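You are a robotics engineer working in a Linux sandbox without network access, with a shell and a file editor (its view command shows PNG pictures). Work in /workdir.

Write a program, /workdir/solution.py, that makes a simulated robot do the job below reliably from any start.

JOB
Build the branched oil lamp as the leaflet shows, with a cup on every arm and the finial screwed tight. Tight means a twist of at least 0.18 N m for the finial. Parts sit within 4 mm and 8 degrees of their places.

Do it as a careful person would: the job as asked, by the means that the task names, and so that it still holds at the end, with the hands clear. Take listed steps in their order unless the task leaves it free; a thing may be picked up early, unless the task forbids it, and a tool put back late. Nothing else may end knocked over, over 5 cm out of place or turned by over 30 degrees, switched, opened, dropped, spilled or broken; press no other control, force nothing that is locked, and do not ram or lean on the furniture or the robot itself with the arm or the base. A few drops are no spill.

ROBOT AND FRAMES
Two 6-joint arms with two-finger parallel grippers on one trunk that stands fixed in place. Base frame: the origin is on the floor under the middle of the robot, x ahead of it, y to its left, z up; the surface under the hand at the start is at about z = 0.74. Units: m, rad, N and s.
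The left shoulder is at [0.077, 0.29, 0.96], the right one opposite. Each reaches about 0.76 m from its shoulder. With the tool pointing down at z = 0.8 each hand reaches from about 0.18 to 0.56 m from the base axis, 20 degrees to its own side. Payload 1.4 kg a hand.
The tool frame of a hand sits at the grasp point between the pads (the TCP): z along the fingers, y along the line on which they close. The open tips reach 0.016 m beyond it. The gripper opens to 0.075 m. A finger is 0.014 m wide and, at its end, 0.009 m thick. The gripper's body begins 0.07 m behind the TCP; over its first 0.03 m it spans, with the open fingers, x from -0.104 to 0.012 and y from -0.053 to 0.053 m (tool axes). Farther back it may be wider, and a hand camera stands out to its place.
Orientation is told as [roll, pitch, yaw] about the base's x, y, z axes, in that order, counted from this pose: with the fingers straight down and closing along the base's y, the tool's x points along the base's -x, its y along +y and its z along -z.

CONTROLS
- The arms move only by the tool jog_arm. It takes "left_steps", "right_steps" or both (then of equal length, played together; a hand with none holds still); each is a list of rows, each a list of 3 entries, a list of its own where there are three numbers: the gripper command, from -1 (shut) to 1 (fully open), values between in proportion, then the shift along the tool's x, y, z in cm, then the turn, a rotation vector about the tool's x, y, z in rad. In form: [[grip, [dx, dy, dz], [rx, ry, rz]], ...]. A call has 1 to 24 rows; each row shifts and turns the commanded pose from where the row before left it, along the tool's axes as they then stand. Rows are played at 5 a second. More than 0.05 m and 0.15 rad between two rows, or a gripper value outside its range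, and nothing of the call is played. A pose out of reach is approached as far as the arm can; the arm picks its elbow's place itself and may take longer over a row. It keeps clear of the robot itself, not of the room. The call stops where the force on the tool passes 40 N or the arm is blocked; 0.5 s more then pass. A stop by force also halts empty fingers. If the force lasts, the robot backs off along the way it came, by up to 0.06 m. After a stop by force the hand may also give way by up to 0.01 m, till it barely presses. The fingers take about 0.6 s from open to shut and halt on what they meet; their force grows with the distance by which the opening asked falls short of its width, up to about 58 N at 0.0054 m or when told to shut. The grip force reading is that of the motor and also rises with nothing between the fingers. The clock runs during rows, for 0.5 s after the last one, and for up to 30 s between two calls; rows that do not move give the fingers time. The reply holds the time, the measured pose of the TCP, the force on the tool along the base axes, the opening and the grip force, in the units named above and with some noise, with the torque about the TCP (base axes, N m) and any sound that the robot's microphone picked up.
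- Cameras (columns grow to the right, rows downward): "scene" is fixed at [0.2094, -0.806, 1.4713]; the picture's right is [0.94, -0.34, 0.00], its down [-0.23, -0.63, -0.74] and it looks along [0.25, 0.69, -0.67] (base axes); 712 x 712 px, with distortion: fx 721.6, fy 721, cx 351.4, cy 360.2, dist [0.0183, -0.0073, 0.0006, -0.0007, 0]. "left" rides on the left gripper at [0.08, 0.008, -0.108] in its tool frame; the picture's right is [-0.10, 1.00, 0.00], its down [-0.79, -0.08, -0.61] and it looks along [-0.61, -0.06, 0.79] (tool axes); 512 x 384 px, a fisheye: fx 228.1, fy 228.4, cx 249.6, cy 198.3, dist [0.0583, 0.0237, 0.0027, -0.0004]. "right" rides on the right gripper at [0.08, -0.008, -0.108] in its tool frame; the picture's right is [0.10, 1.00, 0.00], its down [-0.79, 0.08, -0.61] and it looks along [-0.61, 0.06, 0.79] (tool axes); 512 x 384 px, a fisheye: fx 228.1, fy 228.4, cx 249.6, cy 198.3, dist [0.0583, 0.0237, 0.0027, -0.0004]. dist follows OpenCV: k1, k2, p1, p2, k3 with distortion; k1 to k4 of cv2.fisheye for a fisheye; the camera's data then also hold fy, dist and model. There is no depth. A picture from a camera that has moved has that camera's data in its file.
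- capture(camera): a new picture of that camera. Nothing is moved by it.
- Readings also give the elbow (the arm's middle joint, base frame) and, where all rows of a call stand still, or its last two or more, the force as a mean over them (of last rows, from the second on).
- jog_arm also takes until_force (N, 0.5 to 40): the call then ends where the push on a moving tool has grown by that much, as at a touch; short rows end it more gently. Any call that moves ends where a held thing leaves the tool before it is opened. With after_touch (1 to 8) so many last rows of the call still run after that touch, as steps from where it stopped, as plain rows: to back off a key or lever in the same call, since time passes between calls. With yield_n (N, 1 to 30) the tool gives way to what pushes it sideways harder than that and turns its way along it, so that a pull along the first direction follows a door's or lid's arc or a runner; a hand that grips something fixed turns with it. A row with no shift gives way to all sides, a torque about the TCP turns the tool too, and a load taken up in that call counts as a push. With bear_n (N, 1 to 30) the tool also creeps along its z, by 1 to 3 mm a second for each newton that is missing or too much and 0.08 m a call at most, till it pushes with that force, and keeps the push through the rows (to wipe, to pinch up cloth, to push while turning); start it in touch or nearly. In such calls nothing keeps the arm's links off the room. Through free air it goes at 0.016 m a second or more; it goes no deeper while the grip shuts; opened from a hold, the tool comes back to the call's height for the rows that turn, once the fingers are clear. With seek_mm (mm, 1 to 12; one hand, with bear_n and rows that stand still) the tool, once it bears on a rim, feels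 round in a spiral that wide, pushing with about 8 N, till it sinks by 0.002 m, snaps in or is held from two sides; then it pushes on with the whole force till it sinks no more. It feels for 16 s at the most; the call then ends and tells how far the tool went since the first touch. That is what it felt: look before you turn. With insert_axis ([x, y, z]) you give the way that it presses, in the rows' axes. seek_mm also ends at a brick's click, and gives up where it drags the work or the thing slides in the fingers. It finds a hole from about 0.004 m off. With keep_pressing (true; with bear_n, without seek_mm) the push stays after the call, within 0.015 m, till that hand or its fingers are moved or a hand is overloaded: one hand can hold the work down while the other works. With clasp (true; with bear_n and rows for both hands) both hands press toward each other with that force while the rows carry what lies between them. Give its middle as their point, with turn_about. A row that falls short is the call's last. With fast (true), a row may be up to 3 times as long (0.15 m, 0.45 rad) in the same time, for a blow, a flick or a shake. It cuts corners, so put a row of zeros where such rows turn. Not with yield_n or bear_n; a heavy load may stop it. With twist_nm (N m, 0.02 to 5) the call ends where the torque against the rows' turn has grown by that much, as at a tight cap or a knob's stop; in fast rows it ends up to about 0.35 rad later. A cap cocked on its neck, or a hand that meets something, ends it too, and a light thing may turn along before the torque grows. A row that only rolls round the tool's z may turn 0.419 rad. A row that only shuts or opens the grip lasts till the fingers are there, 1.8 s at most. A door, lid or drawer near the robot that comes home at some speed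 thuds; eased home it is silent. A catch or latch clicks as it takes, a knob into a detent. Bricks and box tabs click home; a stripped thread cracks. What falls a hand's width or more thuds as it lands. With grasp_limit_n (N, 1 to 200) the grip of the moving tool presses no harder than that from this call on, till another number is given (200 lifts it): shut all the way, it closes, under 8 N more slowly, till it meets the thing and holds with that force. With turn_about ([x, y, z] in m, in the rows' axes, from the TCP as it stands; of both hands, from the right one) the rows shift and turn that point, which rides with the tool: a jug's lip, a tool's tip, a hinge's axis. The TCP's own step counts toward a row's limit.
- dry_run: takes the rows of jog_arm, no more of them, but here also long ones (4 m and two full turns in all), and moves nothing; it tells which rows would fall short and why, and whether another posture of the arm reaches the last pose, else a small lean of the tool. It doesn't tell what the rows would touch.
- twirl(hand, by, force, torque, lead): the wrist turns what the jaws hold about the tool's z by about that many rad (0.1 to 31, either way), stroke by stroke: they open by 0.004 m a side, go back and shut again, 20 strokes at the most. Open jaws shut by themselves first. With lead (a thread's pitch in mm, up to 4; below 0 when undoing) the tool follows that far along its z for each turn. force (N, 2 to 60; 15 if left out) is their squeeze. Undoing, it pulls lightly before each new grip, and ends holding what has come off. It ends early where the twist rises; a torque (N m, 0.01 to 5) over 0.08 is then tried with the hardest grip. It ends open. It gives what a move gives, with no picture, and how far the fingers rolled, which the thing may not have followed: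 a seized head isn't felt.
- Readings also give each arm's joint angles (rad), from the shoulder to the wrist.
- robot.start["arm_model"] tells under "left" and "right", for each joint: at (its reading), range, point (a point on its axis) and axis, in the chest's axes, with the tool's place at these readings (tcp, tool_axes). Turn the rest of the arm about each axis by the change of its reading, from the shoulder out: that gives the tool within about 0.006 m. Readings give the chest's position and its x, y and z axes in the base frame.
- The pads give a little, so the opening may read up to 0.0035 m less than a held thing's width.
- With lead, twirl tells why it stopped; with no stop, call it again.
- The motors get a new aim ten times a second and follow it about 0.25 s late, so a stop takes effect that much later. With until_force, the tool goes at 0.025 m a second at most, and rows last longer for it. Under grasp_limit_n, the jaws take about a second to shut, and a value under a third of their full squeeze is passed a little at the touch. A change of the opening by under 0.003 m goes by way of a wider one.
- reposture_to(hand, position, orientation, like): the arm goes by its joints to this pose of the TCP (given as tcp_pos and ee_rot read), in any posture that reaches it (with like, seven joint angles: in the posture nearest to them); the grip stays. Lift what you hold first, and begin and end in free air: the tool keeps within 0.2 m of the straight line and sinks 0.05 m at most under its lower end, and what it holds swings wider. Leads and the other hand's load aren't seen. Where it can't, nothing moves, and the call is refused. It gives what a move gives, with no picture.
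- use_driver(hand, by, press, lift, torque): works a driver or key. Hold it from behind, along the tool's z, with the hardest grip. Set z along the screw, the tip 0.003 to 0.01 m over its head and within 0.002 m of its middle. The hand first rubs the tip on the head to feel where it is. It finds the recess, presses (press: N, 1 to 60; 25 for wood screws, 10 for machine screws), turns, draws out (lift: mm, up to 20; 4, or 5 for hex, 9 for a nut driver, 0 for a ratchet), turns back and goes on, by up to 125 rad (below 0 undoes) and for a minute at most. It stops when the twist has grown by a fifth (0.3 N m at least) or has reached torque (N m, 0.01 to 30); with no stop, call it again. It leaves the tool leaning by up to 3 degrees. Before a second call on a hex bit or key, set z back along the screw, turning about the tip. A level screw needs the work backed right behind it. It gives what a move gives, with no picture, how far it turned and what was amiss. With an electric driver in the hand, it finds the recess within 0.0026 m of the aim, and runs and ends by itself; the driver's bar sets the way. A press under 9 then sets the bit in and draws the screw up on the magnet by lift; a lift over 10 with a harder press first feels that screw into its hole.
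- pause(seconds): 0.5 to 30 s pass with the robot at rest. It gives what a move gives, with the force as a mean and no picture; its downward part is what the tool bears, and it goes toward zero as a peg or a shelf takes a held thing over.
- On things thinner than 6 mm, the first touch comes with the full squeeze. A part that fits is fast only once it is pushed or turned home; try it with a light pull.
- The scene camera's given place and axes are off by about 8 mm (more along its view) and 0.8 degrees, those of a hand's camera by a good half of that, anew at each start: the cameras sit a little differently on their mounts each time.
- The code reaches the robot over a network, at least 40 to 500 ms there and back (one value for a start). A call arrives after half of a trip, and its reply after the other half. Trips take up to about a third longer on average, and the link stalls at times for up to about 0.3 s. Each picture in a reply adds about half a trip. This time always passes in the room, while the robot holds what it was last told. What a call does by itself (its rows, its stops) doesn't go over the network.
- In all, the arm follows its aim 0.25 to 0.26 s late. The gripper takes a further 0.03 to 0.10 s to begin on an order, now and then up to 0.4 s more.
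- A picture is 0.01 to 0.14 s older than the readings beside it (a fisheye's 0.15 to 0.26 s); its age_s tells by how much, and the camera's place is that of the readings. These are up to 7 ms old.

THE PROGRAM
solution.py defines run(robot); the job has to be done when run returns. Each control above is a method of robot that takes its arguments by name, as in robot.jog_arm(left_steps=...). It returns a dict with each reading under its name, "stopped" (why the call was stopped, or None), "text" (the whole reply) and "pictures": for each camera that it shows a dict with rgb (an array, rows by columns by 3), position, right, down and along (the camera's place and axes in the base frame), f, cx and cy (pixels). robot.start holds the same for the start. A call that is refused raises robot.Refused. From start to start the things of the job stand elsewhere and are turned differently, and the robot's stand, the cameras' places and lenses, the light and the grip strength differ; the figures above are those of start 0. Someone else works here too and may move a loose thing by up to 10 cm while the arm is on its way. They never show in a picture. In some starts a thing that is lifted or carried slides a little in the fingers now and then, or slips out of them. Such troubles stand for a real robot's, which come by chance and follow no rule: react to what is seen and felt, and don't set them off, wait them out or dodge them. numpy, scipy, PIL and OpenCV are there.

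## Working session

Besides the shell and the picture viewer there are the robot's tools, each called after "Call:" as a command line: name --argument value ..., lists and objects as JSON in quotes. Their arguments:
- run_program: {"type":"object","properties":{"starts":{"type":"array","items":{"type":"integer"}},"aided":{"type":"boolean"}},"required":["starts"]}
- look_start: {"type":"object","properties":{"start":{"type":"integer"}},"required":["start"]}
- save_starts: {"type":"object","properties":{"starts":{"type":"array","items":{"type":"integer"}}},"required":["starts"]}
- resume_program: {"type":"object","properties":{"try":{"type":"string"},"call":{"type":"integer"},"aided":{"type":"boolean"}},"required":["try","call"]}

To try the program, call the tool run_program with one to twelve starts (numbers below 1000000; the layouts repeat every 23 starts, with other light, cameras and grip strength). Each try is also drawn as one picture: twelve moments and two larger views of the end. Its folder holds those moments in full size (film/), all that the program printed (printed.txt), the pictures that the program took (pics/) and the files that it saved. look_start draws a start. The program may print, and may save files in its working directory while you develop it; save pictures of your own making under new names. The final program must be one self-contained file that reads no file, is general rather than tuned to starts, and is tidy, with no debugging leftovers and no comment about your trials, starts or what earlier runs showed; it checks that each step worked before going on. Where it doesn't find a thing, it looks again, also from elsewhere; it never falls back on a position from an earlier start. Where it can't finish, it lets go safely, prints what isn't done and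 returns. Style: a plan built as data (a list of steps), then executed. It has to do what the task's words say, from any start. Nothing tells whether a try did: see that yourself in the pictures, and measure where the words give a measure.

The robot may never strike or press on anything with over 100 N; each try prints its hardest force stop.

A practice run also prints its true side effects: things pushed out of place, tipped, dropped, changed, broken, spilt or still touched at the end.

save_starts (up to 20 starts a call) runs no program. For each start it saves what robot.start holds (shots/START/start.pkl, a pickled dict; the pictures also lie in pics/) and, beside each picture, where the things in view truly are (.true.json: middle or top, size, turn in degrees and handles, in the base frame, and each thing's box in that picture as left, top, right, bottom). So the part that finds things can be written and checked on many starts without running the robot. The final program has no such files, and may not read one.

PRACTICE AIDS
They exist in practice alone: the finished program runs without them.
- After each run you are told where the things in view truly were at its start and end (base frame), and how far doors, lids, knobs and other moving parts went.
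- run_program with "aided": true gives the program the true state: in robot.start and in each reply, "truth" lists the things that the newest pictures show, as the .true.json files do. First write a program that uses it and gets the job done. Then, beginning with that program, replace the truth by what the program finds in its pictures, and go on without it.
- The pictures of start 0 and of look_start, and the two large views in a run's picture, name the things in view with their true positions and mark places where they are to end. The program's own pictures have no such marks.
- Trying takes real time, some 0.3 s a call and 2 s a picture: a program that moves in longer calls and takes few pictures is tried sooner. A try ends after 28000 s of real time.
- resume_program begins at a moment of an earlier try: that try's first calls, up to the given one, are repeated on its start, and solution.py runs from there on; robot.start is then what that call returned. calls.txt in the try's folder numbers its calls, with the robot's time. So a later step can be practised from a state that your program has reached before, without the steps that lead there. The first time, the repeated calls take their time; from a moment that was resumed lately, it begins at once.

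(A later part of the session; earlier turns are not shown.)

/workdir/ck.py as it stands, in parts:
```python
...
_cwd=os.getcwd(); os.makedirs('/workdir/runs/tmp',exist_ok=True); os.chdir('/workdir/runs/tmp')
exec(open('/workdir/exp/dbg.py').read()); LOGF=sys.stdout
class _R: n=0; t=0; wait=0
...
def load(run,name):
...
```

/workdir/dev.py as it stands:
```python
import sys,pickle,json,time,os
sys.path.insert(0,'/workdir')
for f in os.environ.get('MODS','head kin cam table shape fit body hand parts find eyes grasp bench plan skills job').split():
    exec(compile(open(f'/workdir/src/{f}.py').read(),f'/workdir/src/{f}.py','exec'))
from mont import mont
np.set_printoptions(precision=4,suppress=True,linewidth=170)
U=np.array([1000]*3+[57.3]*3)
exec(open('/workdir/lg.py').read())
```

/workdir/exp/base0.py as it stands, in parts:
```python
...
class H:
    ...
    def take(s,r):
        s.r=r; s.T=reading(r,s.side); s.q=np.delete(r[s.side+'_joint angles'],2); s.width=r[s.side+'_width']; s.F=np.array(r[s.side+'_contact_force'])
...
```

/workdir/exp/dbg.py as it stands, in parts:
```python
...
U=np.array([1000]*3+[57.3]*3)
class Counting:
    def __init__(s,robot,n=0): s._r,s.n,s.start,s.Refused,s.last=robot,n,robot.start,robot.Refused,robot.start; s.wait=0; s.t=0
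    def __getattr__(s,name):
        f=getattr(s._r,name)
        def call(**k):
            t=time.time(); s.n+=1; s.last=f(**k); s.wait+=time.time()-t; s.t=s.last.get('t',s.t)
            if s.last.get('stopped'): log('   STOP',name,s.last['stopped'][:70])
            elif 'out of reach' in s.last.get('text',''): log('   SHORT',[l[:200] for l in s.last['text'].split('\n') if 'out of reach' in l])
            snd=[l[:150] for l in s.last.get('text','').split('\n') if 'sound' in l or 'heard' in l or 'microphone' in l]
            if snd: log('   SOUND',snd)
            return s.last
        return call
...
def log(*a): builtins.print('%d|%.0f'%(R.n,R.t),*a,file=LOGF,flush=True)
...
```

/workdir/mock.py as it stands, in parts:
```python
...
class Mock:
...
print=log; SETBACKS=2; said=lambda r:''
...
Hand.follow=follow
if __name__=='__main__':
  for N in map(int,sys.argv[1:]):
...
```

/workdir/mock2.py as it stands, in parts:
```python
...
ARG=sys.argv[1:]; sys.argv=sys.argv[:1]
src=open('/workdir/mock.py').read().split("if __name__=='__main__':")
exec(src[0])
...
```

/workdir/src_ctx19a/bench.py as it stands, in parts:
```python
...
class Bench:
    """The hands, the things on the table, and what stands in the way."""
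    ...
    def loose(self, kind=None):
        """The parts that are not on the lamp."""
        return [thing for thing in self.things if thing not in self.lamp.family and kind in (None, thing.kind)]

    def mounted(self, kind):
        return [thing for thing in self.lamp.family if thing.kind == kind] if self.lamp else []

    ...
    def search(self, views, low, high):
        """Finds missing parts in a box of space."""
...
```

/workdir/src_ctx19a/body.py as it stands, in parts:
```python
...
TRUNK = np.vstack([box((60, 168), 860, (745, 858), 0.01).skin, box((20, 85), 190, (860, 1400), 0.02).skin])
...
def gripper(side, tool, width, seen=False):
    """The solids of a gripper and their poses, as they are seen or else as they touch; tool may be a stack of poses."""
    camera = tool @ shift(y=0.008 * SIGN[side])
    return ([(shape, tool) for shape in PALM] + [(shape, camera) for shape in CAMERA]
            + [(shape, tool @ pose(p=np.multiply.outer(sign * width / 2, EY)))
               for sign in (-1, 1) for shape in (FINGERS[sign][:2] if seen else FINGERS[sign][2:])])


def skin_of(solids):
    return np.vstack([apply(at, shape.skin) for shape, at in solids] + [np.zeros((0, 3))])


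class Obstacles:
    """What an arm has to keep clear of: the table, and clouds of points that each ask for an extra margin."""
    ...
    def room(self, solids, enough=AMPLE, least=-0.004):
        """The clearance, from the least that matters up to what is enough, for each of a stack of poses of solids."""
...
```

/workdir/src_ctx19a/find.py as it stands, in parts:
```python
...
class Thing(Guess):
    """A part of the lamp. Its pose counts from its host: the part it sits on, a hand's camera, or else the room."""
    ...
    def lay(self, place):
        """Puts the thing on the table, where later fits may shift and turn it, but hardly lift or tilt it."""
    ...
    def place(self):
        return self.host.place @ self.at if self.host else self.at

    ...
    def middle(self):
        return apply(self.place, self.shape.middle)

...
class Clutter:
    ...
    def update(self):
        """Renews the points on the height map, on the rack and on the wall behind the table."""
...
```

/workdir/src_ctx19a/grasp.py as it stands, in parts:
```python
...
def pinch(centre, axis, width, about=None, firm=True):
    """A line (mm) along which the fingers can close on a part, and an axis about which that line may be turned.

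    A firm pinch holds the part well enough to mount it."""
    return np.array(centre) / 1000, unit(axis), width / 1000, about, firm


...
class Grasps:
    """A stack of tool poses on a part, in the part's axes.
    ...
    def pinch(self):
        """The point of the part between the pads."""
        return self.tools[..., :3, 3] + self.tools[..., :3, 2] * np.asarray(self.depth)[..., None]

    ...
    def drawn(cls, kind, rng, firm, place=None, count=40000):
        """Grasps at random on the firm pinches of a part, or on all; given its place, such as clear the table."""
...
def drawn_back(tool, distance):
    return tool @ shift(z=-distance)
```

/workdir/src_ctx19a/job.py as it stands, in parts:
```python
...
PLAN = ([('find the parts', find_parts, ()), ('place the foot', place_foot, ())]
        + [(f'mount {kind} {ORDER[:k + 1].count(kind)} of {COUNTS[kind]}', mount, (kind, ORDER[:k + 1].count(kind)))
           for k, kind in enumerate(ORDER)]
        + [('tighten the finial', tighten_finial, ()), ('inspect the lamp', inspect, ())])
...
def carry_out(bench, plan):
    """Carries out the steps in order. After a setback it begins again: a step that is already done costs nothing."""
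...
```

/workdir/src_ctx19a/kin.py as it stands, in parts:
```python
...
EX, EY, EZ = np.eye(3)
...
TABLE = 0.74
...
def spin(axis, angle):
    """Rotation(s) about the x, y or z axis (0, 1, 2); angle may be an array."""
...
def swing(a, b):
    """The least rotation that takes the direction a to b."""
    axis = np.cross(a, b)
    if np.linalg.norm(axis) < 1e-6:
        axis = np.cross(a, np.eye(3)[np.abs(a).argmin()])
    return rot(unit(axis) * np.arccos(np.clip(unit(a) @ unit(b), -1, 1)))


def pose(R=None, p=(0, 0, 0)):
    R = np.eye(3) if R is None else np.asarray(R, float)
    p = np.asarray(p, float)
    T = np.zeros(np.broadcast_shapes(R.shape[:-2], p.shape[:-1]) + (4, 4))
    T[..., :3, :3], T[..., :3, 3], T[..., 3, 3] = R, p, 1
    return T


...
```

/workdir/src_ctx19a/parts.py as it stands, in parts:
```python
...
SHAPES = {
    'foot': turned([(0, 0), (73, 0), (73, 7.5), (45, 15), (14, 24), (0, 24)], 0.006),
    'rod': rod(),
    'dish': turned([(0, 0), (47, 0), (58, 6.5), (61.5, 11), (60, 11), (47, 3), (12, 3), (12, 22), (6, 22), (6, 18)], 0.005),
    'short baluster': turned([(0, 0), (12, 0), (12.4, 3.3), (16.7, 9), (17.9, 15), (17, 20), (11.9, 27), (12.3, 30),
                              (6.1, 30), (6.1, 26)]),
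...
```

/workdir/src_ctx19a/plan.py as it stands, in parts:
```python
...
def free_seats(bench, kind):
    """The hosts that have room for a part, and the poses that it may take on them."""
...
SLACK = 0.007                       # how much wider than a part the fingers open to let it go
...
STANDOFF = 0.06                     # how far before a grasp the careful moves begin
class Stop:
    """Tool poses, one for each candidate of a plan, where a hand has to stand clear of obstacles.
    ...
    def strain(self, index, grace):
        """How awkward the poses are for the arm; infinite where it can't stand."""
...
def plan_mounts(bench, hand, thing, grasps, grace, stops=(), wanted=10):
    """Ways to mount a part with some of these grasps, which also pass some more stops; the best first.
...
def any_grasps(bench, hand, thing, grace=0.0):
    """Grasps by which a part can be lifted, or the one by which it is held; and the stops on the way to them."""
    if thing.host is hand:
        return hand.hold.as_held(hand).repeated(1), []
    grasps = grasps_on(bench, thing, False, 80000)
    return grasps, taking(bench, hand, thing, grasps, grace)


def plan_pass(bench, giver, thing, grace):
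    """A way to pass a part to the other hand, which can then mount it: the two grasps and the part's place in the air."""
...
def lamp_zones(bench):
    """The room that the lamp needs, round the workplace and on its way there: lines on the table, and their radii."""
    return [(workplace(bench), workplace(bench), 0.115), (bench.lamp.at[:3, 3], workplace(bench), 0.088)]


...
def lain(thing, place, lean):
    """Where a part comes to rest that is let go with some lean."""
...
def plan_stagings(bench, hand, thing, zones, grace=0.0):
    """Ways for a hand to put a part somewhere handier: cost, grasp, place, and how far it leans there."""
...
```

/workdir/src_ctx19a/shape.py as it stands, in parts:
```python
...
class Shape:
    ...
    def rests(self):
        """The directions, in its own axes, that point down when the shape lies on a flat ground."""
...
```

```bash
cd /workdir; grep -a -n "^[0-9]* mount\|^[0-9]* place\|put_down\|hand_over\| pick \|seat " runs/mock/27.txt | tail -n 40 | cut -c1-150; grep -ac "plan_" runs/mock/27.txt; tail -n 60 runs/mock/27.txt | cut -c1-100 | head -40
```

```text
250:341    seat left pivot -0.00 drop 0.000 cpu 1.2 
251:341 mount cup 2 of 6
255:350    pick right cup[0.35 0.14] cpu 0.1 
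265:361    seat right pivot -0.00 drop 0.000 cpu 0.5 
266:361 mount cup 3 of 6
270:368    pick left cup[0.55 0.15] cpu 0.1 
280:379    seat left pivot -0.00 drop 0.000 cpu 0.5 
281:379 mount cup 4 of 6
285:386    pick left cup[0.67 0.06] cpu 0.1 
295:398    seat left pivot -0.00 drop 0.000 cpu 0.4 
296:398 mount tall baluster 1 of 1
300:405    pick right tall baluster[ 0.45 -0.39] cpu 0.1 
309:423    seat right pivot -0.00 drop 0.000 cpu 0.4 
310:423 mount straight hub 1 of 1
314:430    pick right straight hub[ 0.37 -0.32] cpu 0.1 
323:447    seat right pivot -0.00 drop 0.000 cpu 0.5 
324:447 mount short arm 1 of 2
346:455    pick left short arm[0.32 0.22] cpu 0.1 
387:459    WARN glide room -4.0 left let_go put_down
388:462    put_down left cpu 0.1 
404:470    pick left short arm[0.42 0.24] cpu 0.1 
409:472    WARN glide room -1.8 left put_down g
410:473    WARN glide room -5.7 left let_go put_down
411:476    put_down left cpu 0.1 
417:483    pick left short arm[0.41 0.13] cpu 0.1 
421:494    hand_over left cpu 1.1 
432:506    seat right pivot -0.00 drop 0.000 cpu 3.8 
433:506 mount short arm 2 of 2
488:514    pick left short arm[0.38 0.56] cpu 0.1 
529:517    WARN glide room -1.1 left put_down g
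530:518    WARN glide room -6.0 left let_go put_down
531:520    WARN glide room -1.5 left let_go put_down
532:521    put_down left cpu 0.1 
587:528    pick left short arm[0.5  0.13] cpu 0.1 
628:531    WARN glide room -3.3 left let_go put_down
629:534    put_down left cpu 0.1 
683:541    pick left short arm[0.42 0.17] cpu 0.1 
724:544    WARN glide room -5.3 left let_go put_down
725:546    WARN glide room -1.2 left let_go put_down
726:547    put_down left cpu 0.1 
532
541    plan_pass left short arm[0.35 0.18] cpu 5.0 
541    plan_pass right short arm[0.35 0.18] cpu 0.3 
541    plan_stagings left short arm[0.42 0.17] cpu 0.2 38
541    plan_direct left short arm[0.41 0.23] cpu 0.0 0
541    plan_direct right short arm[0.41 0.23] cpu 0.0 0
541    plan_pass left short arm[0.41 0.23] cpu 5.1 
541    plan_pass right short arm[0.41 0.23] cpu 0.3 
544    WARN glide room -5.3 left let_go put_down
546    WARN glide room -1.2 left let_go put_down
547    put_down left cpu 0.1 
547    plan_direct left short arm[0.41 0.07] cpu 0.0 0
547    plan_direct right short arm[0.41 0.07] cpu 0.0 0
547    plan_pass left short arm[0.41 0.07] cpu 5.9 
547    plan_pass right short arm[0.41 0.07] cpu 0.3 
547    plan_stagings left short arm[0.41 0.07] cpu 0.9 50
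547    plan_stagings right short arm[0.41 0.07] cpu 0.3 40
547    plan_direct left short arm[0.38 0.17] cpu 0.0 0
547    plan_direct right short arm[0.38 0.17] cpu 0.0 0
547    plan_pass left short arm[0.38 0.17] cpu 4.4 
547    plan_pass right short arm[0.38 0.17] cpu 0.2 
547    plan_stagings left short arm[0.41 0.07] cpu 0.8 50
547    plan_stagings right short arm[0.41 0.07] cpu 0.3 44
547    plan_direct left short arm[0.38 0.26] cpu 0.0 0
547    plan_direct right short arm[0.38 0.26] cpu 0.0 0
547    plan_pass left short arm[0.38 0.26] cpu 4.3 
547    plan_pass right short arm[0.38 0.26] cpu 0.3 
547    plan_stagings left short arm[0.41 0.07] cpu 1.2 50
547    plan_stagings right short arm[0.41 0.07] cpu 0.4 45
547    plan_direct left short arm[0.43 0.14] cpu 0.0 0
547    plan_direct right short arm[0.43 0.14] cpu 0.0 0
547    plan_pass left short arm[0.43 0.14] cpu 4.7 
547    plan_pass right short arm[0.43 0.14] cpu 0.3 
547    plan_stagings left short arm[0.41 0.07] cpu 0.9 50
547    plan_stagings right short arm[0.41 0.07] cpu 0.3 48
547    plan_direct left short arm[0.37 0.56] cpu 0.0 0
547    plan_direct right short arm[0.37 0.56] cpu 0.0 0
547    plan_pass left short arm[0.37 0.56] cpu 4.1 
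547    plan_pass right short arm[0.37 0.56] cpu 0.1 
547    plan_stagings left short arm[0.41 0.07] cpu 0.9 47
547    plan_stagings right short arm[0.41 0.07] cpu 0.3 49
```

```bash
cd /workdir; sed -n 290,410p src/plan.py; cat src/grasp.py
```

```text
def workplace(bench):
    """Where the lamp is best built: the right hand reaches all its seats there, and the left hand the cups'."""
    shape, at = bench.clutter.top
    spots = np.c_[np.arange(0.36, 0.5, 0.002), np.full(70, -0.11), np.full(70, TABLE)]
    rims = spots[:, None] + 0.074 * spin(2, np.arange(12) * np.pi / 6)[:, :, 0] - 0.02 * EZ
    return spots[(shape.depth(apply(inv(at), rims)) < 0).all(1).argmax()]


def lamp_zones(bench):
    """The room that the lamp needs, round the workplace and on its way there: lines on the table, and their radii."""
    return [(workplace(bench), workplace(bench), 0.115), (bench.lamp.at[:3, 3], workplace(bench), 0.088)]


def approach_zone(thing):
    """The room that the nearer hand needs to get at a part."""
    toward = min((shoulder(side) - thing.middle for side in SIDES), key=np.linalg.norm)
    return thing.middle, thing.middle + 0.3 * toward, 0.075


def leeway(zones, points):
    """How far the points lie outside these zones."""
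    distances = []
    for start, end, radius in zones:
        way, offsets = (end - start)[:2], (points - start)[..., :2]
        along = np.clip(offsets @ way / (way @ way + 1e-9), 0, 1)
        distances.append(np.linalg.norm(offsets - along[..., None] * way, axis=-1) - radius)
    return np.min(distances, 0)


def free_spots(bench, thing, zones, count):
    """Spots on the table, outside the zones, that have room for a part and are handy for its hand; and their costs.

    Arms reach the right hand by way of the left one; cups may wait on either side till the lamp has arms."""
    rng, (top, at), radius = bench.rng, bench.clutter.top, thing.shape.radius
    waits = thing.kind == 'cup' and not bench.mounted('long arm')
    sides = SIDES[:1] if thing.kind in HUBS else SIDES if waits else SIDES[1:]
    spots = rng.uniform((0.2, -0.62, TABLE), (0.62, 0.62, TABLE), (20000, 3))
    others = np.vstack([skin_of(bench.solids([thing])), bench.clutter.points])
    free = cKDTree(others[:, :2]).query(spots[:, :2])[0] - radius
    edge = (top.skin[:, :2].max(0) - np.abs(apply(inv(at), spots)[:, :2])).min(1) - radius
    aside = leeway(zones, spots) - radius
    far = np.min([np.abs(np.linalg.norm((spots - shoulder(side))[:, :2], axis=1) - 0.34) for side in sides], 0)
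    cost = 12 * np.maximum(far - 0.06, 0) + 25 * np.maximum(0.05 - free, 0) + 15 * np.maximum(0.06 - aside, 0)
    cost += np.linalg.norm(spots - thing.middle, axis=1) + 20 * np.maximum(0.04 - edge, 0)
    cost += 100 * ((free < 0.008) | (edge < 0.005) | (aside < 0.01))
    chosen = np.argsort(cost)[(max((cost < 100).sum(), 50) * rng.random(count) ** 3).astype(int)]
    return spots[chosen], cost[chosen]


def resting_places(bench, thing, zones, grasps):
    """Free places on the table for a part in these grasps: their poses, leans and costs.

    An arm is laid on its side and the other parts stand; both may be let go with a lean, if they then settle by themselves.
    At need, a fallen part is laid down again, and one that is in hand is set down just as it hangs in the fingers."""
    rng, shape, count = bench.rng, thing.shape, len(grasps)
    (spots, cost), (yaws, rolls) = free_spots(bench, thing, zones, count), spin(2, rng.uniform(-np.pi, np.pi, (2, count)))
    R, leans = yaws.copy(), np.zeros(count)
    if thing.kind in HUBS:
        side, leans = rng.integers(0, 2, count), np.maximum(rng.uniform(-0.8, 0.9, count), 0)
        R = R @ np.array([swing(down, -EZ) for down in shape.rests[:2]])[side]
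        R = R @ spin(0, np.sign(shape.rests[side, 1]) * leans)
    elif thing.fallen:
        rests, lying = np.array([swing(down, -EZ) for down in shape.rests if down[2] > -0.6]), rng.random(count) < 0.4
        leans = ~lying * np.clip(rng.uniform(-0.2, 1.3, count), 0, 1) * (0.45 if shape.radius < 0.03 else 0.3)
        R = R @ np.where(lying[:, None, None], rests[rng.integers(0, len(rests), count)], spin(0, leans) @ rolls)
        cost = cost + lying * (3 + R[:, 0, 2] - R[:, 2, 2])
    anyhow = (rng.random(count) < 0.1) & bool(thing.host)
    R[anyhow] = (yaws @ DOWN @ inv(grasps.tools)[:, :3, :3])[anyhow]
    p, lift = spots - R @ shape.middle, anyhow * rng.uniform(0, 0.02, count)
    p[:, 2] = TABLE + lift - (R[:, 2] @ shape.skin[ConvexHull(shape.skin).vertices].T).min(1)
    return pose(R, p), leans * ~anyhow, cost + np.where(anyhow, 6 + 100 * lift, leans)


def lain(thing, place, lean):
    """Where a part comes to rest that is let go with some lean."""
    if lean:
        skin, rests = thing.shape.skin, thing.shape.rests[:2] if thing.kind in HUBS else -EZ[None]
        touch, down = apply(place, skin[(skin @ place[2, :3]).argmin()]), rests[(rests @ place[2, :3]).argmin()]
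        place = shift(*touch) @ pose(swing(place[:3, :3] @ down, -EZ)) @ shift(*-touch) @ place
        place[2, 3] = TABLE - (skin @ place[2, :3]).min()
    return place


def plan_stagings(bench, hand, thing, zones, grace=0.0):
    """Ways for a hand to put a part somewhere handier: cost, grasp, place, and how far it leans there."""
    (grasps, stops), obstacles = any_grasps(bench, hand, thing, grace), bench.obstacles([thing])
    index, cost = sift(grasps.cost, stops, 30) if stops else ([0], np.zeros(1))
    if not len(index):
        return []
    which = bench.rng.integers(0, len(index), 30000)
    grasps = grasps[index][which]
    places, leans, extra = resting_places(bench, thing, zones, grasps)
    lift = 0.004 if thing.host else 0.002
    stops = [Stop(hand, drawn_back(moved(places, lift * EZ) @ grasps.tools, back), grasps.width + SLACK, obstacles)
             for back in (0, 0.045)] + [Laden(hand, thing, moved(places, 0.03 * EZ), grasps, obstacles)]
    return [(c, grasps[k], places[k], leans[k]) for k, c in zip(*sift(cost[which] + extra, stops, 5))]


def askew(place):
    """How far the lamp is turned from standing with its arms crosswise to the robot, as the hands reach them best."""
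    return np.abs(wrap(4 * np.arctan2(place[..., 1, 0], place[..., 0, 0]) - np.pi)) / 4


def plan_slides(bench, hand):
    """Ways for a hand to slide the lamp to the workplace by its rod: cost, grasp and the place where it ends."""
    foot, obstacles = bench.lamp, bench.obstacles(bench.lamp.family)
    grasps = Grasps.drawn('foot', bench.rng, True, foot.at)
    turn = bench.rng.uniform(-0.8, 0.8, len(grasps))
    ends = pose(spin(2, turn) @ foot.at[:3, :3], workplace(bench))
    halfway = pose(spin(2, turn / 2) @ foot.at[:3, :3], (foot.at[:3, 3] + workplace(bench)) / 2)
    stops = taking(bench, hand, foot, grasps) + [
        Stop(hand, drawn_back(places @ grasps.tools, back), grasps.width + SLACK, obstacles.wider(0.006))
        for places, back in ((ends, 0), (ends, 0.045), (halfway, 0), (moved(ends, SWAY), 0), (moved(ends, -SWAY), 0))]
    cost = grasps.cost + 25 * grasps.pinch[:, 2] + 0.3 * np.abs(turn) + 10 * askew(ends) ** 2
    return [(c, grasps[k], ends[k]) for k, c in zip(*sift(cost, stops, 5))]


# ---------------------------------------------------------------- ways to hold the parts

def pinch(centre, axis, width, about=None, firm=True):
    """A line (mm) along which the fingers can close on a part, and an axis about which that line may be turned.

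    A firm pinch holds the part well enough to mount it."""
    return np.array(centre) / 1000, unit(axis), width / 1000, about, firm


def arm_pinches(reach):
    pinches, bends = [pinch((0, 0, z), EY, 11.2) for z in (9, 10, 11, 12)], np.insert(arm_bends(reach), 1, 0, 1)
    for a, b in zip(bends[:3], bends[1:]):
        for s in (0.35, 0.5, 0.65):
            pinches.append(pinch(a + s * (b - a), EY, 6.9, unit(b - a), False))
    ends = [((0, 0, -0.3), EZ, 30.8), ((0, 0, -11.5), EX, 7),
            ((reach, 0, 23.6), EX, 18.8, EZ), ((reach / 2 - 1, 0, 12), EX, reach + 9)]
    return pinches + [pinch(*end, firm=False) for end in ends if end[2] < 65] * 2


def slanting(foot, rim, height):
    """Pinches all round a vessel, from the edge of its foot to its rim on the far side."""
    centre, across = (0, (rim - foot) / 2, height / 2), (0, foot + rim, height)
    return [pinch(R @ centre, R @ across, np.linalg.norm(across), firm=False) for R in spin(2, np.arange(24) * np.pi / 12)]


FALLEN_PINCHES = {'cup': slanting(9.5, 20.5, 26.5), 'bowl': slanting(12.3, 26.6, 36.8)}
PINCHES = {
    'foot': [pinch((0, 0, z), axis, 9) for z in (50, 65, 80, 110, 165, 185) for axis in (EX, EY)],
    'dish': [pinch((0, 0, 16), EY, 24, EZ)],
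    'short baluster': [pinch((0, 0, 15), EY, 35.8, EZ), pinch((0, 0, 15), EZ, 30, firm=False)],
    'tall baluster': [pinch((0, 0, 30), EY, 26.8, EZ), pinch((0, 0, 58), EY, 24.8, EZ),
                      pinch((0, 0, 30), EZ, 60, firm=False)],
    'cross hub': [pinch((0, 0, 10), axis, 58.2) for axis in (EX, EY)] * 2
    + [pinch(21 * side, EZ, 18, firm=False) for side in (EX, EY, -EX, -EY)],
    'straight hub': [pinch((0, 0, 10), EY, 22.2), pinch((0, 0, 10), EX, 58.2)] * 2
    + [pinch((x, 0, 9), EY, 22.2, firm=False) for x in (-19, 19)],
    'long arm': arm_pinches(85),
    'short arm': arm_pinches(48.6),
    'cup': [pinch((0, 0, 24), EY, 40.6, EZ)] * 3 + [pinch((0, 0, 1), EY, 19, EZ, False)],
    'bowl': [pinch((0, 0, 33), EY, 53, EZ)] * 3 + [pinch((0, 0, 2), EY, 24.6, EZ, False)],
    'finial': [pinch((0, 0, 7), EY, 26.8, EZ)],
}


class Grasps:
    """A stack of tool poses on a part, in the part's axes.

    Each has the part's width there, how wide the fingers come, how far beyond the TCP they pinch, a cost, whether it is
    firm, and the pose in which the fingers come: a lying arm may be met askew, for they turn it as they close."""

    def __init__(self, tools, width, opening, depth, cost, firm, start=None):
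        self.tools, self.width, self.opening, self.depth, self.cost, self.firm = tools, width, opening, depth, cost, firm
        self.start = tools if start is None else start

    def __len__(self):
        return len(self.width)

    def __getitem__(self, index):
        return Grasps(*(np.asarray(column)[index] for column in vars(self).values()))

    def repeated(self, count):
        return self[None][np.zeros(count, int)]

    @property
    def pinch(self):
        """The point of the part between the pads."""
        return self.tools[..., :3, 3] + self.tools[..., :3, 2] * np.asarray(self.depth)[..., None]

    def pivoted(self, angle):
        """The grasps after the tool has turned about the line along which the fingers close."""
        R = self.tools[..., :3, :3] @ spin(1, angle)
        tools = pose(R, self.pinch - R[..., 2] * np.asarray(self.depth)[..., None])
        return Grasps(tools, self.width, self.opening, self.depth, self.cost, self.firm)

    @classmethod
    def drawn(cls, kind, rng, firm, place=None, count=40000):
        """Grasps at random on the firm pinches of a part, or on all; given its place, such as clear the table."""
        up, columns = EZ if place is None else place[2, :3], []
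        more = [p for p in FALLEN_PINCHES.get(kind, []) if abs(p[1] @ up) < 0.25]
        pinches = [p for p in PINCHES[kind] + more if p[4] or not firm]
        n = count // len(pinches)
        for centre, axis, width, about, _ in pinches:
            y = np.outer(rng.choice((-1, 1), 5 * n), axis)
            if about is not None:
                y = Rotation.from_rotvec(np.outer(rng.uniform(0, 2 * np.pi, 5 * n), about)).apply(y)
            y = y[np.argsort(np.abs(y @ up) + 0.05 * rng.random(5 * n))[:n]]
            z = unit(np.cross(y, rng.normal(size=(n, 3)) + 1.2 * np.cross(y, up)))
            if kind == 'finial' and firm:           # from above, with a lean that keeps the wrist off its stops
                z = unit(np.cross(y, EZ) * rng.uniform(0.15, 0.35, (n, 1)) - EZ)
            depth = rng.uniform(0.011, 0.013, n) if kind == 'finial' and firm else rng.uniform(-0.004, 0.012, n)
            x, spare = np.cross(y, z), rng.choice((0.006, 0.01, 0.016), n)
            aside = np.clip(rng.normal(0.003 * (x @ up), 0.002), -0.004, 0.004) * (not firm)
            skew = rng.uniform(-0.75, 0.75, n) * rng.integers(0, 2, n) * (width < 0.008 and about is not None)
            opening = np.minimum(width + spare + 0.025 * np.abs(skew), Hand.OPEN)
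            if place is not None:
                above = apply(place, centre)[2] - TABLE + aside * (x @ up) - 0.007 * np.abs(x @ up)
                above -= (opening / 2 + 0.009) * np.abs(y @ up) + rng.uniform(0.0007, 0.003, n)
                depth = np.maximum(depth, 0.016 - above / np.maximum(-z @ up, 1e-3))
            cost = 5000 * (depth - 0.002) ** 2 + 20000 * aside ** 2 + 0.003 / spare + 2 * np.abs(skew)
            cost += 0.6 * firm * np.arccos(np.clip(-z[:, 2], -1, 1)) ** 2
            if kind in HUBS and about is EZ:        # an arm's thin disc is easily missed, most of all from its flat side
                cost += 2 * (1 - np.abs(y @ axis)) + 500 * np.maximum(depth - 0.013 + 0.006 * np.abs(z[:, 2]), 0)
            if kind in HUBS and firm:               # nor should that disc hide the peg from the hand's camera
                cost += np.exp(-((unit(0.08 * x - 0.108 * z) - unit((1, 0, 0.11))) ** 2).sum(1) / 0.12 ** 2)
            if kind == 'straight hub' and axis[0]:  # held by its ends, it is harder to line up
                cost += 0.4
            tools = pose(np.stack([x, y, z], -1), aside[:, None] * x - depth[:, None] * z)
            start = pose(Rotation.from_rotvec(np.outer(skew, up)).as_matrix(), centre) @ tools
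            columns.append((moved(tools, centre), np.full(n, width), opening, depth, cost, np.full(n, firm), start))
        grasps = cls(*map(np.concatenate, zip(*columns)))
        return grasps[grasps.depth < 0.0135]

    def as_held(self, hand):
        """This grasp, as it has turned out in the hand."""
        return Grasps(hand.grasp, self.width, self.opening, apply(inv(hand.grasp), self.pinch)[2], 0.0, self.firm)


def drawn_back(tool, distance):
    return tool @ shift(z=-distance)
```

```bash
cd /workdir; export OMP_NUM_THREADS=1; cat > x6.py <<'E'
exec(open('/workdir/mock.py').read().split("if __name__")[0])
N=int(sys.argv[1]); LOGF=open(f'runs/mock/x{N}.txt','w'); M=Mock(); STAT={}; BENCH=Bench(M)
k=[n for n,_,_ in PLAN].index('mount short arm 2 of 2')
carry_out(BENCH,PLAN[:k]); b=BENCH
hub=b.mounted('straight hub')[0]; arm=b.loose('short arm')[0]
P=builtins.print
P('hub yaw',np.degrees(np.arctan2(hub.place[1,0],hub.place[0,0])),hub.place[:3,3],'free',[np.round((h.place@s)[:3,3],3) for h,s in free_seats(b,'short arm')],'arm',arm.middle,arm.place[:3,:3].round(2).tolist())
at=hub.at
for d in (-6,-3,0,3):
    hub.at=at@pose(spin(2,np.radians(d)))
    for h in b.hands:
        ms=plan_mounts(b,h,arm,Grasps.drawn(arm.kind,b.rng,True),0.0,wanted=5)
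        P(d,h.side,len(ms),[(round(float(c),2),w.grasps.tools[:3,2].round(2).tolist()) for c,w in ms[:1]+ms[1::4][:2]],flush=True)
    t=time.process_time(); P('  pass',[plan_pass(b,b.hands[0],arm,g) is not None for g in (0,0,0.002)],'%.0f s'%(time.process_time()-t),flush=True)
import pickle; pickle.dump([(t.kind,t.place) for t in b.things],open('/tmp/x6.pkl','wb'))
E
timeout 550 python3 x6.py 27
```

```text
hub yaw 48.015930403413414 [ 0.3641 -0.1106  0.894 ] free [array([ 0.35 , -0.126,  0.912])] arm [0.3774 0.5586 0.747 ] [[-0.79, -0.07, 0.61], [0.61, -0.11, 0.78], [0.01, 0.99, 0.13]]
-6 left 0 []
-6 right 75 [(2.11, [-0.84, 0.0, -0.55]), (2.15, [-0.86, 0.0, -0.51]), (2.23, [-0.82, 0.0, -0.57])]
  pass [False, False, False] 18 s
-3 left 0 []
-3 right 59 [(2.12, [-0.89, 0.0, -0.45]), (2.13, [-0.84, 0.0, -0.54]), (2.27, [-0.85, 0.0, -0.53])]
  pass [False, False, False] 16 s
0 left 0 []
0 right 78 [(2.05, [-0.86, 0.0, -0.5]), (2.15, [-0.86, 0.0, -0.5]), (2.29, [-0.85, 0.0, -0.52])]
  pass [False, False, False] 14 s
3 left 0 []
3 right 63 [(2.13, [-0.85, 0.0, -0.52]), (2.18, [-0.87, 0.0, -0.49]), (2.37, [-0.86, 0.0, -0.51])]
  pass [False, False, False] 13 s
```

```bash
cd /workdir; export OMP_NUM_THREADS=1; cat > x6.py <<'E'
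exec(open('/workdir/mock.py').read().split("if __name__")[0])
N=int(sys.argv[1]); LOGF=open(f'runs/mock/x{N}.txt','w'); M=Mock(); STAT={}; BENCH=Bench(M)
k=[n for n,_,_ in PLAN].index('mount short arm 2 of 2')
carry_out(BENCH,PLAN[:k]); b=BENCH
exec(open('/workdir/exp/dbg.py').read().split("R=None")[0].split('class Counting')[0])
def statics():
    d={('shape',k):v for k,v in SHAPES.items()}; d['robot',]=M
    d.update({('class',k):v for k,v in globals().items() if isinstance(v,type) and v.__module__==Thing.__module__})
    return d
ids={id(v):k for k,v in statics().items()}
class Pk(pickle.Pickler):
    def persistent_id(s,o): return ids.get(id(o))
for h in b.hands: h.view=None; h.reply=None
import gzip; os.makedirs(f'runs/mk{N}',exist_ok=True)
with gzip.open(f'runs/mk{N}/ck_a.pkl','wb',1) as f: Pk(f).dump((0,(b,)))
E
timeout 550 python3 x6.py 27; cat > x7.py <<'E'
exec(open('/workdir/ck.py').read())
b=load(sys.argv[1],sys.argv[2])[0]; arm=b.loose('short arm')[0]; giver=b.hands[0]
_sift=sift; _meet=meeting
def sift(cost,stops,*a,**k):
    r=_sift(cost,stops,*a,**k); print('      sift',len(cost),len(stops),'->',len(r[0])); return r
def meeting(bench,giver,thing,give,take):
    print('   give',(give.pinch*1e3).round(),give.tools[:3,2].round(2),give.tools[:3,0].round(2),'take',take.tools[:3,2].round(2),take.tools[:3,0].round(2))
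    r=_meet(bench,giver,thing,give,take); print('   ->',r is not None); return r
print(plan_pass(b,giver,arm,0) is not None)
E
python3 x7.py mk27 a
```

```text
      sift 16530 5 -> 8
      sift 40000 11 -> 58
      sift 16530 8 -> 0
      sift 16530 8 -> 0
      sift 16530 8 -> 0
False
```

```bash
cd /workdir; export OMP_NUM_THREADS=1; cat >> x7.py <<'E'
import builtins
sift0=sift; sift=_sift
plans=sorted(plan_stagings(b,giver,arm,lamp_zones(b)),key=lambda p:p[0]); sift=sift0
for c,g,place,lean in plans[:3]:
    arm.lay(lain(arm,place,lean)); print('staged',arm.middle,arm.place[:3,:3].round(2).tolist())
    print(plan_pass(b,giver,arm,0) is not None)
E
python3 x7.py mk27 a | cut -c1-170
```

```text
      sift 16530 5 -> 8
      sift 40000 11 -> 58
      sift 16530 8 -> 0
      sift 16530 8 -> 0
      sift 16530 8 -> 0
False
staged [0.37 0.56 0.75] [[-0.56, -0.1, 0.82], [0.83, -0.09, 0.56], [0.01, 0.99, 0.13]]
      sift 16665 5 -> 3
      sift 40000 11 -> 79
      sift 16665 8 -> 0
      sift 16665 8 -> 0
      sift 16665 8 -> 0
False
staged [0.37 0.56 0.75] [[-0.88, -0.05, 0.47], [0.47, -0.12, 0.87], [0.01, 0.99, 0.13]]
      sift 16601 5 -> 4
      sift 40000 11 -> 80
      sift 16601 8 -> 0
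      sift 16601 8 -> 0
      sift 16601 8 -> 0
False
staged [0.37 0.55 0.75] [[-0.98, -0.01, 0.18], [0.18, -0.13, 0.98], [0.01, 0.99, 0.13]]
      sift 16551 5 -> 6
      sift 40000 11 -> 63
      sift 16551 8 -> 0
      sift 16551 8 -> 0
      sift 16551 8 -> 0
False
```

```bash
cd /workdir; export OMP_NUM_THREADS=1; python3 - <<'E'
import glob,re
for d in sorted(glob.glob('runs/03[012]_*')+glob.glob('runs/029_*')):
    step=None; c={}
    for l in open(d+'/log.txt',errors='ignore'):
        m=re.search(r' == (.*)',l)
        if m: step=m[1]
        elif ' > put_down' in l or ' > hand_over' in l:
            c.setdefault(step,[0,0])[' > hand' in l]+=1
    print(d[-12:],{k.replace('mount ',''):v for k,v in c.items() if 'arm' in k and v[0]})
E
cat > x8.py <<'E'
exec(open('/workdir/x7.py').read().split('print(plan_pass(b,giver')[0])
R0=arm.place[:3,:3]
for xy,yaw in (((0.45,0.15),0),((0.45,0.15),1.5),((0.45,0.15),3),((0.45,0.15),4.5)):
    R=spin(2,yaw)@R0; arm.lay(pose(R,np.r_[xy,arm.middle[2]]-R@arm.shape.middle)); print('at',xy,yaw)
    print(plan_pass(b,giver,arm,0) is not None)
E
python3 x8.py mk27 a | cut -c1-170
```

```text
029_start100 {'long arm 4 of 4': [3, 3], 'short arm 1 of 2': [1, 1], 'short arm 2 of 2': [3, 1]}
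029_start101 {'long arm 1 of 4': [1, 2], 'long arm 2 of 4': [3, 1]}
029_start108 {'long arm 3 of 4': [1, 1], 'long arm 4 of 4': [4, 1]}
029_start110 {}
/029_start96 {'long arm 3 of 4': [1, 1], 'long arm 4 of 4': [1, 1], 'short arm 2 of 2': [1, 1]}
/029_start97 {'long arm 4 of 4': [1, 1], 'short arm 2 of 2': [7, 1]}
/029_start98 {'long arm 4 of 4': [1, 1], 'short arm 1 of 2': [2, 1], 'short arm 2 of 2': [3, 1]}
/029_start99 {'long arm 4 of 4': [3, 1], 'short arm 1 of 2': [2, 1], 'short arm 2 of 2': [2, 1]}
030_start102 {'long arm 4 of 4': [2, 1], 'short arm 1 of 2': [2, 1]}
030_start103 {'long arm 2 of 4': [1, 1], 'long arm 3 of 4': [1, 1], 'long arm 4 of 4': [4, 2], 'short arm 1 of 2': [3, 1], 'short arm 2 of 2': [2, 1]}
030_start105 {}
030_start106 {'long arm 4 of 4': [2, 1], 'short arm 1 of 2': [2, 1], 'short arm 2 of 2': [1, 1]}
030_start112 {'long arm 3 of 4': [2, 2], 'long arm 4 of 4': [1, 1]}
030_start113 {'long arm 4 of 4': [1, 1]}
030_start114 {'long arm 3 of 4': [2, 1], 'long arm 4 of 4': [1, 1], 'short arm 2 of 2': [1, 1]}
/030_start95 {}
031_start118 {'long arm 2 of 4': [1, 1], 'long arm 3 of 4': [2, 1], 'long arm 4 of 4': [2, 1], 'short arm 1 of 2': [1, 1], 'short arm 2 of 2': [2, 1]}
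031_start124 {'long arm 2 of 4': [2, 1], 'long arm 3 of 4': [3, 1], 'long arm 4 of 4': [3, 1], 'short arm 1 of 2': [1, 1], 'short arm 2 of 2': [2, 1]}
031_start125 {'short arm 1 of 2': [5, 1], 'short arm 2 of 2': [4, 1]}
031_start128 {'long arm 2 of 4': [1, 1], 'long arm 3 of 4': [1, 1], 'long arm 4 of 4': [2, 1], 'short arm 1 of 2': [1, 1], 'short arm 2 of 2': [2, 1]}
031_start131 {'long arm 3 of 4': [1, 1], 'long arm 4 of 4': [2, 1], 'short arm 2 of 2': [3, 1]}
031_start133 {'long arm 2 of 4': [1, 1], 'long arm 3 of 4': [1, 1], 'long arm 4 of 4': [1, 1], 'short arm 2 of 2': [3, 1]}
031_start134 {}
031_start136 {'long arm 4 of 4': [1, 1], 'short arm 2 of 2': [2, 1]}
032_start138 {'long arm 4 of 4': [3, 1], 'short arm 1 of 2': [2, 1], 'short arm 2 of 2': [1, 1]}
032_start139 {'long arm 1 of 4': [1, 1], 'long arm 4 of 4': [2, 2], 'short arm 1 of 2': [1, 1], 'short arm 2 of 2': [5, 1]}
032_start140 {'long arm 4 of 4': [3, 2], 'short arm 1 of 2': [3, 1], 'short arm 2 of 2': [2, 1]}
032_start141 {'long arm 3 of 4': [1, 1], 'long arm 4 of 4': [5, 1], 'short arm 1 of 2': [3, 1], 'short arm 2 of 2': [4, 1]}
032_start142 {'long arm 2 of 4': [1, 1], 'long arm 3 of 4': [1, 1], 'long arm 4 of 4': [1, 1], 'short arm 1 of 2': [1, 1], 'short arm 2 of 2': [1, 1]}
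032_start143 {'long arm 3 of 4': [1, 2], 'long arm 4 of 4': [2, 1], 'short arm 2 of 2': [1, 1]}
032_start144 {'long arm 3 of 4': [1, 1], 'long arm 4 of 4': [1, 1], 'short arm 1 of 2': [2, 1], 'short arm 2 of 2': [1, 1]}
032_start145 {'long arm 4 of 4': [1, 1], 'short arm 1 of 2': [1, 1], 'short arm 2 of 2': [1, 1]}
at (0.45, 0.15) 0
      sift 16530 5 -> 5
      sift 40000 11 -> 58
      sift 16530 8 -> 5
   give [  0.   0. -13.] [ 0.   -0.98 -0.18] [ 0.   -0.18  0.98] take [-0.85  0.   -0.53] [ 0.53  0.   -0.85]
      sift 1057 4 -> 13
   -> True
True
at (0.45, 0.15) 1.5
      sift 16578 5 -> 14
      sift 40000 11 -> 72
      sift 16578 8 -> 2
   give [  0.   0. -12.] [ 0.   -1.   -0.08] [ 0.   -0.08  1.  ] take [-0.87  0.   -0.49] [ 0.49  0.   -0.87]
      sift 857 4 -> 9
   -> True
True
at (0.45, 0.15) 3
      sift 16474 5 -> 20
      sift 40000 11 -> 61
      sift 16474 8 -> 4
   give [  0.   0. -14.] [ 0.   -0.99 -0.12] [ 0.   -0.12  0.99] take [-0.89  0.   -0.46] [ 0.46  0.   -0.89]
      sift 928 4 -> 10
   -> True
True
at (0.45, 0.15) 4.5
      sift 16480 5 -> 9
      sift 40000 11 -> 73
      sift 16480 8 -> 0
      sift 16480 8 -> 0
      sift 16480 8 -> 0
False
```

```bash
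cd /workdir; export OMP_NUM_THREADS=1; cat > x9.py <<'E'
exec(open('/workdir/ck.py').read())
b=load('mk27','a')[0]; arm=b.loose('short arm')[0]; giver=b.hands[0]; R0=arm.place[:3,:3]; thing=arm; bench=b; z=arm.middle[2]
from collections import Counter
mounts = plan_mounts(bench, giver.other, thing, Grasps.drawn(thing.kind, bench.rng, True), 0, wanted=5)
take=mounts[0][1].grasps
bulk = [solid for back in (0, 0.015, 0.03, STANDOFF) for width in (take.width, take.opening) for solid in gripper(giver.other.side, drawn_back(take.tools, back), width)]
near = Obstacles((skin_of(bulk), 0.002), table=False)
for xy,yaw in (((0.45,0.15),4.5),((0.45,0.15),1.5),((0.377,0.559),0),((0.41,0.07),5.5)):
    R=spin(2,yaw)@R0; arm.lay(pose(R,np.r_[xy,z]-R@arm.shape.middle)); print('at',xy,yaw)
    t=time.process_time(); gives,stops=any_grasps(b,giver,arm); print('drawn %.2f'%(time.process_time()-t),len(gives))
    apart = [Stop(giver, drawn_back(gives.tools, back), gives.width + SLACK, near) for back in (0, 0.015, 0.04)]
    t=time.process_time(); idx=np.arange(len(gives))
    for s in stops:
        idx=idx[np.isfinite(s.strain(idx,0)+0*idx)]
    print(' reachable',len(idx),'%.2f'%(time.process_time()-t))
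    for name,s in zip(['apart0','take0','takeS','take25','snug','lift','apart1','apart2'],apart[:1]+stops+apart[1:]):
        t=time.process_time(); n=len(idx)
        if n: idx=idx[np.concatenate([s.room(k) for k in np.array_split(idx,1+n//500)])>Stop.LEAST]
        print('  ',name,n,'->',len(idx),'%.2f s'%(time.process_time()-t),Counter(map(tuple,(gives.pinch[idx]*200).round().astype(int).tolist())).most_common(4))
    print('   cost rank',np.sort(np.argsort(np.argsort(gives.cost))[idx])[:10])
E
python3 x9.py | cut -c1-200; cat src/body.py
```

```text
at (0.45, 0.15) 4.5
drawn 0.08 16517
 reachable 5627 0.02
   apart0 5627 -> 0 4.00 s []
   take0 0 -> 0 0.00 s []
   takeS 0 -> 0 0.00 s []
   take25 0 -> 0 0.00 s []
   snug 0 -> 0 0.00 s []
   lift 0 -> 0 0.00 s []
   apart1 0 -> 0 0.00 s []
   apart2 0 -> 0 0.00 s []
   cost rank []
at (0.45, 0.15) 1.5
drawn 0.11 16575
 reachable 5886 0.03
   apart0 5886 -> 41 1.91 s [((0, 0, -2), 25), ((0, 0, -3), 16)]
   take0 41 -> 35 0.01 s [((0, 0, -2), 19), ((0, 0, -3), 16)]
   takeS 35 -> 35 0.00 s [((0, 0, -2), 19), ((0, 0, -3), 16)]
   take25 35 -> 35 0.01 s [((0, 0, -2), 19), ((0, 0, -3), 16)]
   snug 35 -> 35 0.00 s [((0, 0, -2), 19), ((0, 0, -3), 16)]
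   lift 35 -> 35 0.00 s [((0, 0, -2), 19), ((0, 0, -3), 16)]
   apart1 35 -> 35 0.00 s [((0, 0, -2), 19), ((0, 0, -3), 16)]
   apart2 35 -> 35 0.00 s [((0, 0, -2), 19), ((0, 0, -3), 16)]
   cost rank [3777 4157 4457 4830 4988 5011 5311 6060 6216 6239]
at (0.377, 0.559) 0
drawn 0.07 16815
 reachable 5724 0.02
   apart0 5724 -> 0 3.27 s []
   take0 0 -> 0 0.00 s []
   takeS 0 -> 0 0.00 s []
   take25 0 -> 0 0.00 s []
   snug 0 -> 0 0.00 s []
   lift 0 -> 0 0.00 s []
   apart1 0 -> 0 0.00 s []
   apart2 0 -> 0 0.00 s []
   cost rank []
at (0.41, 0.07) 5.5
drawn 0.08 16687
 reachable 5299 0.02
   apart0 5299 -> 0 3.06 s []
   take0 0 -> 0 0.00 s []
   takeS 0 -> 0 0.00 s []
   take25 0 -> 0 0.00 s []
   snug 0 -> 0 0.00 s []
   lift 0 -> 0 0.00 s []
   apart1 0 -> 0 0.00 s []
   apart2 0 -> 0 0.00 s []
   cost rank []


# ---------------------------------------------------------------- the robot's own bulk

def finger(sign):
    """One finger, from the pad's plane outward: its slim end, its broad root, and the hull that has to keep clear."""
    levels = ((16, -7, 7, 9), (0, -10, 8, 9), (-24, -32, 9, 15), (-52, -92, 10, 23), (-70, -92, 10, 24), (14, -11, 7, 9))
    rings = np.array([[(x, sign * y, z) for x in (back, front) for y in (0, thick)] for z, back, front, thick in levels])
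    return [convex(rings[span].reshape(-1, 3) / 1000, 0.008) for span in (np.s_[:3], np.s_[2:5], np.s_[:])]


def bulky(shape, berth):
    """The shape, marked as one that should keep further from things than a fingertip."""
    shape.berth = berth
    return shape


FINGERS = {sign: finger(sign) for sign in (-1, 1)}
PALM = [bulky(box(*spans, 0.012), 0.002) for spans in (((-104, 12), 106, (-100, -70)), ((-78, -10), 68, (-200, -100)))]
CAMERA = [bulky(box(*spans, 0.012), 0.002) for spans in (((-10, 88), 8, (-122, -114)), ((62, 98), 28, (-127, -92)))]
LIMBS = [(link, bulky(box(*spans, 0.02), 0.008)) for link, spans in (
    (1, (76, 76, (60, 264))), (2, ((-45, 90), 90, (-45, 90))),
    (2, ((90, 245), 60, (30, 90))), (3, ((-35, 95), 76, (-110, 35))))]
CORNERS = np.array([(7, 0, 16), (-7, 0, 16), (-92, 0, -52), (-104, 0, -70), (98, 0, -92)]) / 1000
BEAM = box((-100, 168), 860, (785, 858), 0.04)                              # what the shoulders stand on
TRUNK = np.vstack([box((60, 168), 860, (745, 858), 0.01).skin, box((20, 85), 190, (860, 1400), 0.02).skin])
PEDESTALS = np.array([shoulder(side) + z * EZ for side in SIDES for z in np.arange(-0.1, 0.05, 0.01)])


def gripper(side, tool, width, seen=False):
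    """The solids of a gripper and their poses, as they are seen or else as they touch; tool may be a stack of poses."""
    camera = tool @ shift(y=0.008 * SIGN[side])
    return ([(shape, tool) for shape in PALM] + [(shape, camera) for shape in CAMERA]
            + [(shape, tool @ pose(p=np.multiply.outer(sign * width / 2, EY)))
               for sign in (-1, 1) for shape in (FINGERS[sign][:2] if seen else FINGERS[sign][2:])])


def skin_of(solids):
    return np.vstack([apply(at, shape.skin) for shape, at in solids] + [np.zeros((0, 3))])


class Obstacles:
    """What an arm has to keep clear of: the table, and clouds of points that each ask for an extra margin."""
    AMPLE = 0.03

    def __init__(self, *clouds, table=True):
        self.clouds = [(cKDTree(points), extra) for points, extra in clouds if len(points)]
        self.table = table

    def __add__(self, other):
        both = Obstacles(table=self.table or other.table)
        both.clouds = self.clouds + other.clouds
        return both

    def wider(self, margin):
        wider = Obstacles(table=self.table)
        wider.clouds = [(tree, extra + margin) for tree, extra in self.clouds]
        return wider

    def room(self, solids, enough=AMPLE, least=-0.004):
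        """The clearance, from the least that matters up to what is enough, for each of a stack of poses of solids."""
        room = np.full(len(solids[0][1]), enough)
        for shape, poses in sorted(solids, key=lambda solid: -solid[0].berth):
            middles = poses[:, :3, :3] @ shape.middle + poses[:, :3, 3]
            if self.table and middles[:, 2].min() - shape.radius < TABLE + enough + 2 * shape.berth:
                room = np.minimum(room, (poses[:, 2, :3] @ shape.skin.T).min(1) + poses[:, 2, 3] - TABLE
                                  + 0.0015 - 2 * shape.berth)
            for tree, extra in self.clouds:
                extra += shape.berth
                reach = shape.radius + enough + extra
                for k in np.nonzero((tree.query(middles, distance_upper_bound=reach)[0] < reach) & (room > least))[0]:
                    if len(shape.solids) == 1:
                        near = tree.data[tree.query_ball_point(middles[k], reach)]
                        free = shape.depth((near - poses[k, :3, 3]) @ poses[k, :3, :3]).min()
                    else:
                        skin = apply(poses[k], shape.skin[::2])
                        free = tree.query(skin, distance_upper_bound=enough + extra + 0.002)[0].min() - 0.002
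                    room[k] = min(room[k], free - extra)
        return room


KEEP_OUT = Obstacles((TRUNK, 0), (PEDESTALS, 0.044), table=False)
```

```bash
cd /workdir; export OMP_NUM_THREADS=1; python3 - <<'E'
s=open('x6.py').read()
a,b=s.split("k=[n for n,_,_ in PLAN]")
b=b.split('\n',2)[2]
pre,post=b.split("for h in b.hands: h.view=None")
s=a+"b=BENCH\n"+pre+'''import gzip; os.makedirs(f'runs/mk{N}',exist_ok=True)
for tag,name in (('l3','long arm 3 of 4'),('l4','long arm 4 of 4'),('s1','short arm 1 of 2'),('s2','short arm 2 of 2')):
    carry_out(BENCH,PLAN[:[n for n,_,_ in PLAN].index('mount '+name)])
    for h in b.hands: h.view=None; h.reply=None
    with gzip.open(f'runs/mk{N}/ck_{tag}.pkl','wb',1) as f: Pk(f).dump((0,(b,)))
'''
open('x6.py','w').write(s)
E
timeout 300 python3 x6.py 27; cat > x10.py <<'E'
exec(open('/workdir/ck.py').read())
for tag in sys.argv[1:]:
  b=load('mk27',tag)[0]; kind='short arm' if tag[0]=='s' else 'long arm'; arm=b.loose(kind)[0]; giver=b.hands[0]
  b.things=[arm]+b.lamp.family; b.clutter.rack=[]; b.fixed=Obstacles((TRUNK,0))
  for side in (0,1):
    out=[]
    for yaw in range(0,360,45):
        R=spin(2,np.radians(yaw))@swing(arm.shape.rests[side],-EZ); p=np.array([0.43,0.22,0])-R@arm.shape.middle; p[2]=TABLE-(arm.shape.skin@R[2]).min()
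        arm.lay(pose(R,p)); r=plan_pass(b,giver,arm,0)
        zy=np.degrees(np.arctan2(R[1,2],R[0,2]))
        out.append('%4.0f:'%zy+('-' if r is None else 'p%s x%s'%((r[0].pinch[[0,2]]*1e3).round().astype(int).tolist(),r[0].tools[[0,2],0].round(1).tolist())))
    print(tag,side,' | '.join(out),flush=True)
E
(timeout 270 python3 x10.py l3 s1 > /tmp/a.txt & timeout 270 python3 x10.py l4 s2 > /tmp/b.txt; wait); cat /tmp/a.txt /tmp/b.txt
```

```text
l3 0  -90:p[0, -13] x[0.0, 1.0] |  -45:p[85, 27] x[-0.0, -0.8] |   -0:- |   45:p[0, -9] x[-0.0, 1.0] |   90:p[0, -12] x[0.0, 1.0] |  135:p[0, -12] x[0.0, 1.0] |  180:p[0, -12] x[0.0, 1.0] | -135:p[0, -11] x[0.0, 1.0]
l3 1   90:p[0, -13] x[-0.0, 1.0] |  135:p[0, -12] x[-0.0, 1.0] | -180:p[0, -13] x[-0.0, 1.0] | -135:p[85, 24] x[-0.0, 1.0] |  -90:p[0, -12] x[-0.0, 1.0] |  -45:p[85, 25] x[-0.1, -0.8] |    0:p[85, 27] x[-0.1, -0.8] |   45:p[85, 27] x[-0.0, 1.0]
l4 0  -90:p[0, -12] x[0.0, 1.0] |  -45:- |   -0:- |   45:p[0, -13] x[0.0, 1.0] |   90:p[0, -9] x[0.0, 1.0] |  135:p[0, -10] x[0.0, 1.0] |  180:p[0, -12] x[0.0, 1.0] | -135:p[0, -12] x[0.0, 1.0]
l4 1   90:p[0, -11] x[-0.0, 1.0] |  135:p[0, -13] x[-0.0, 1.0] | -180:p[0, -10] x[-0.0, 1.0] | -135:p[0, -12] x[-0.0, 1.0] |  -90:p[0, -11] x[-0.0, 1.0] |  -45:p[63, 7] x[0.8, -0.0] |    0:- |   45:p[85, 25] x[-0.0, 1.0]
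Traceback (most recent call last):
  File "/workdir/x10.py", line 3, in <module>
    b=load('mk27',tag)[0]; kind='short arm' if tag[0]=='s' else 'long arm'; arm=b.loose(kind)[0]; giver=b.hands[0]
      ~~~~^^^^^^^^^^^^
  File "<string>", line 12, in load
AttributeError: 'numpy.ndarray' object has no attribute 'n' and no __dict__ for setting new attributes
Traceback (most recent call last):
  File "/workdir/x10.py", line 3, in <module>
    b=load('mk27',tag)[0]; kind='short arm' if tag[0]=='s' else 'long arm'; arm=b.loose(kind)[0]; giver=b.hands[0]
      ~~~~^^^^^^^^^^^^
  File "<string>", line 12, in load
AttributeError: 'numpy.ndarray' object has no attribute 'n' and no __dict__ for setting new attributes
```

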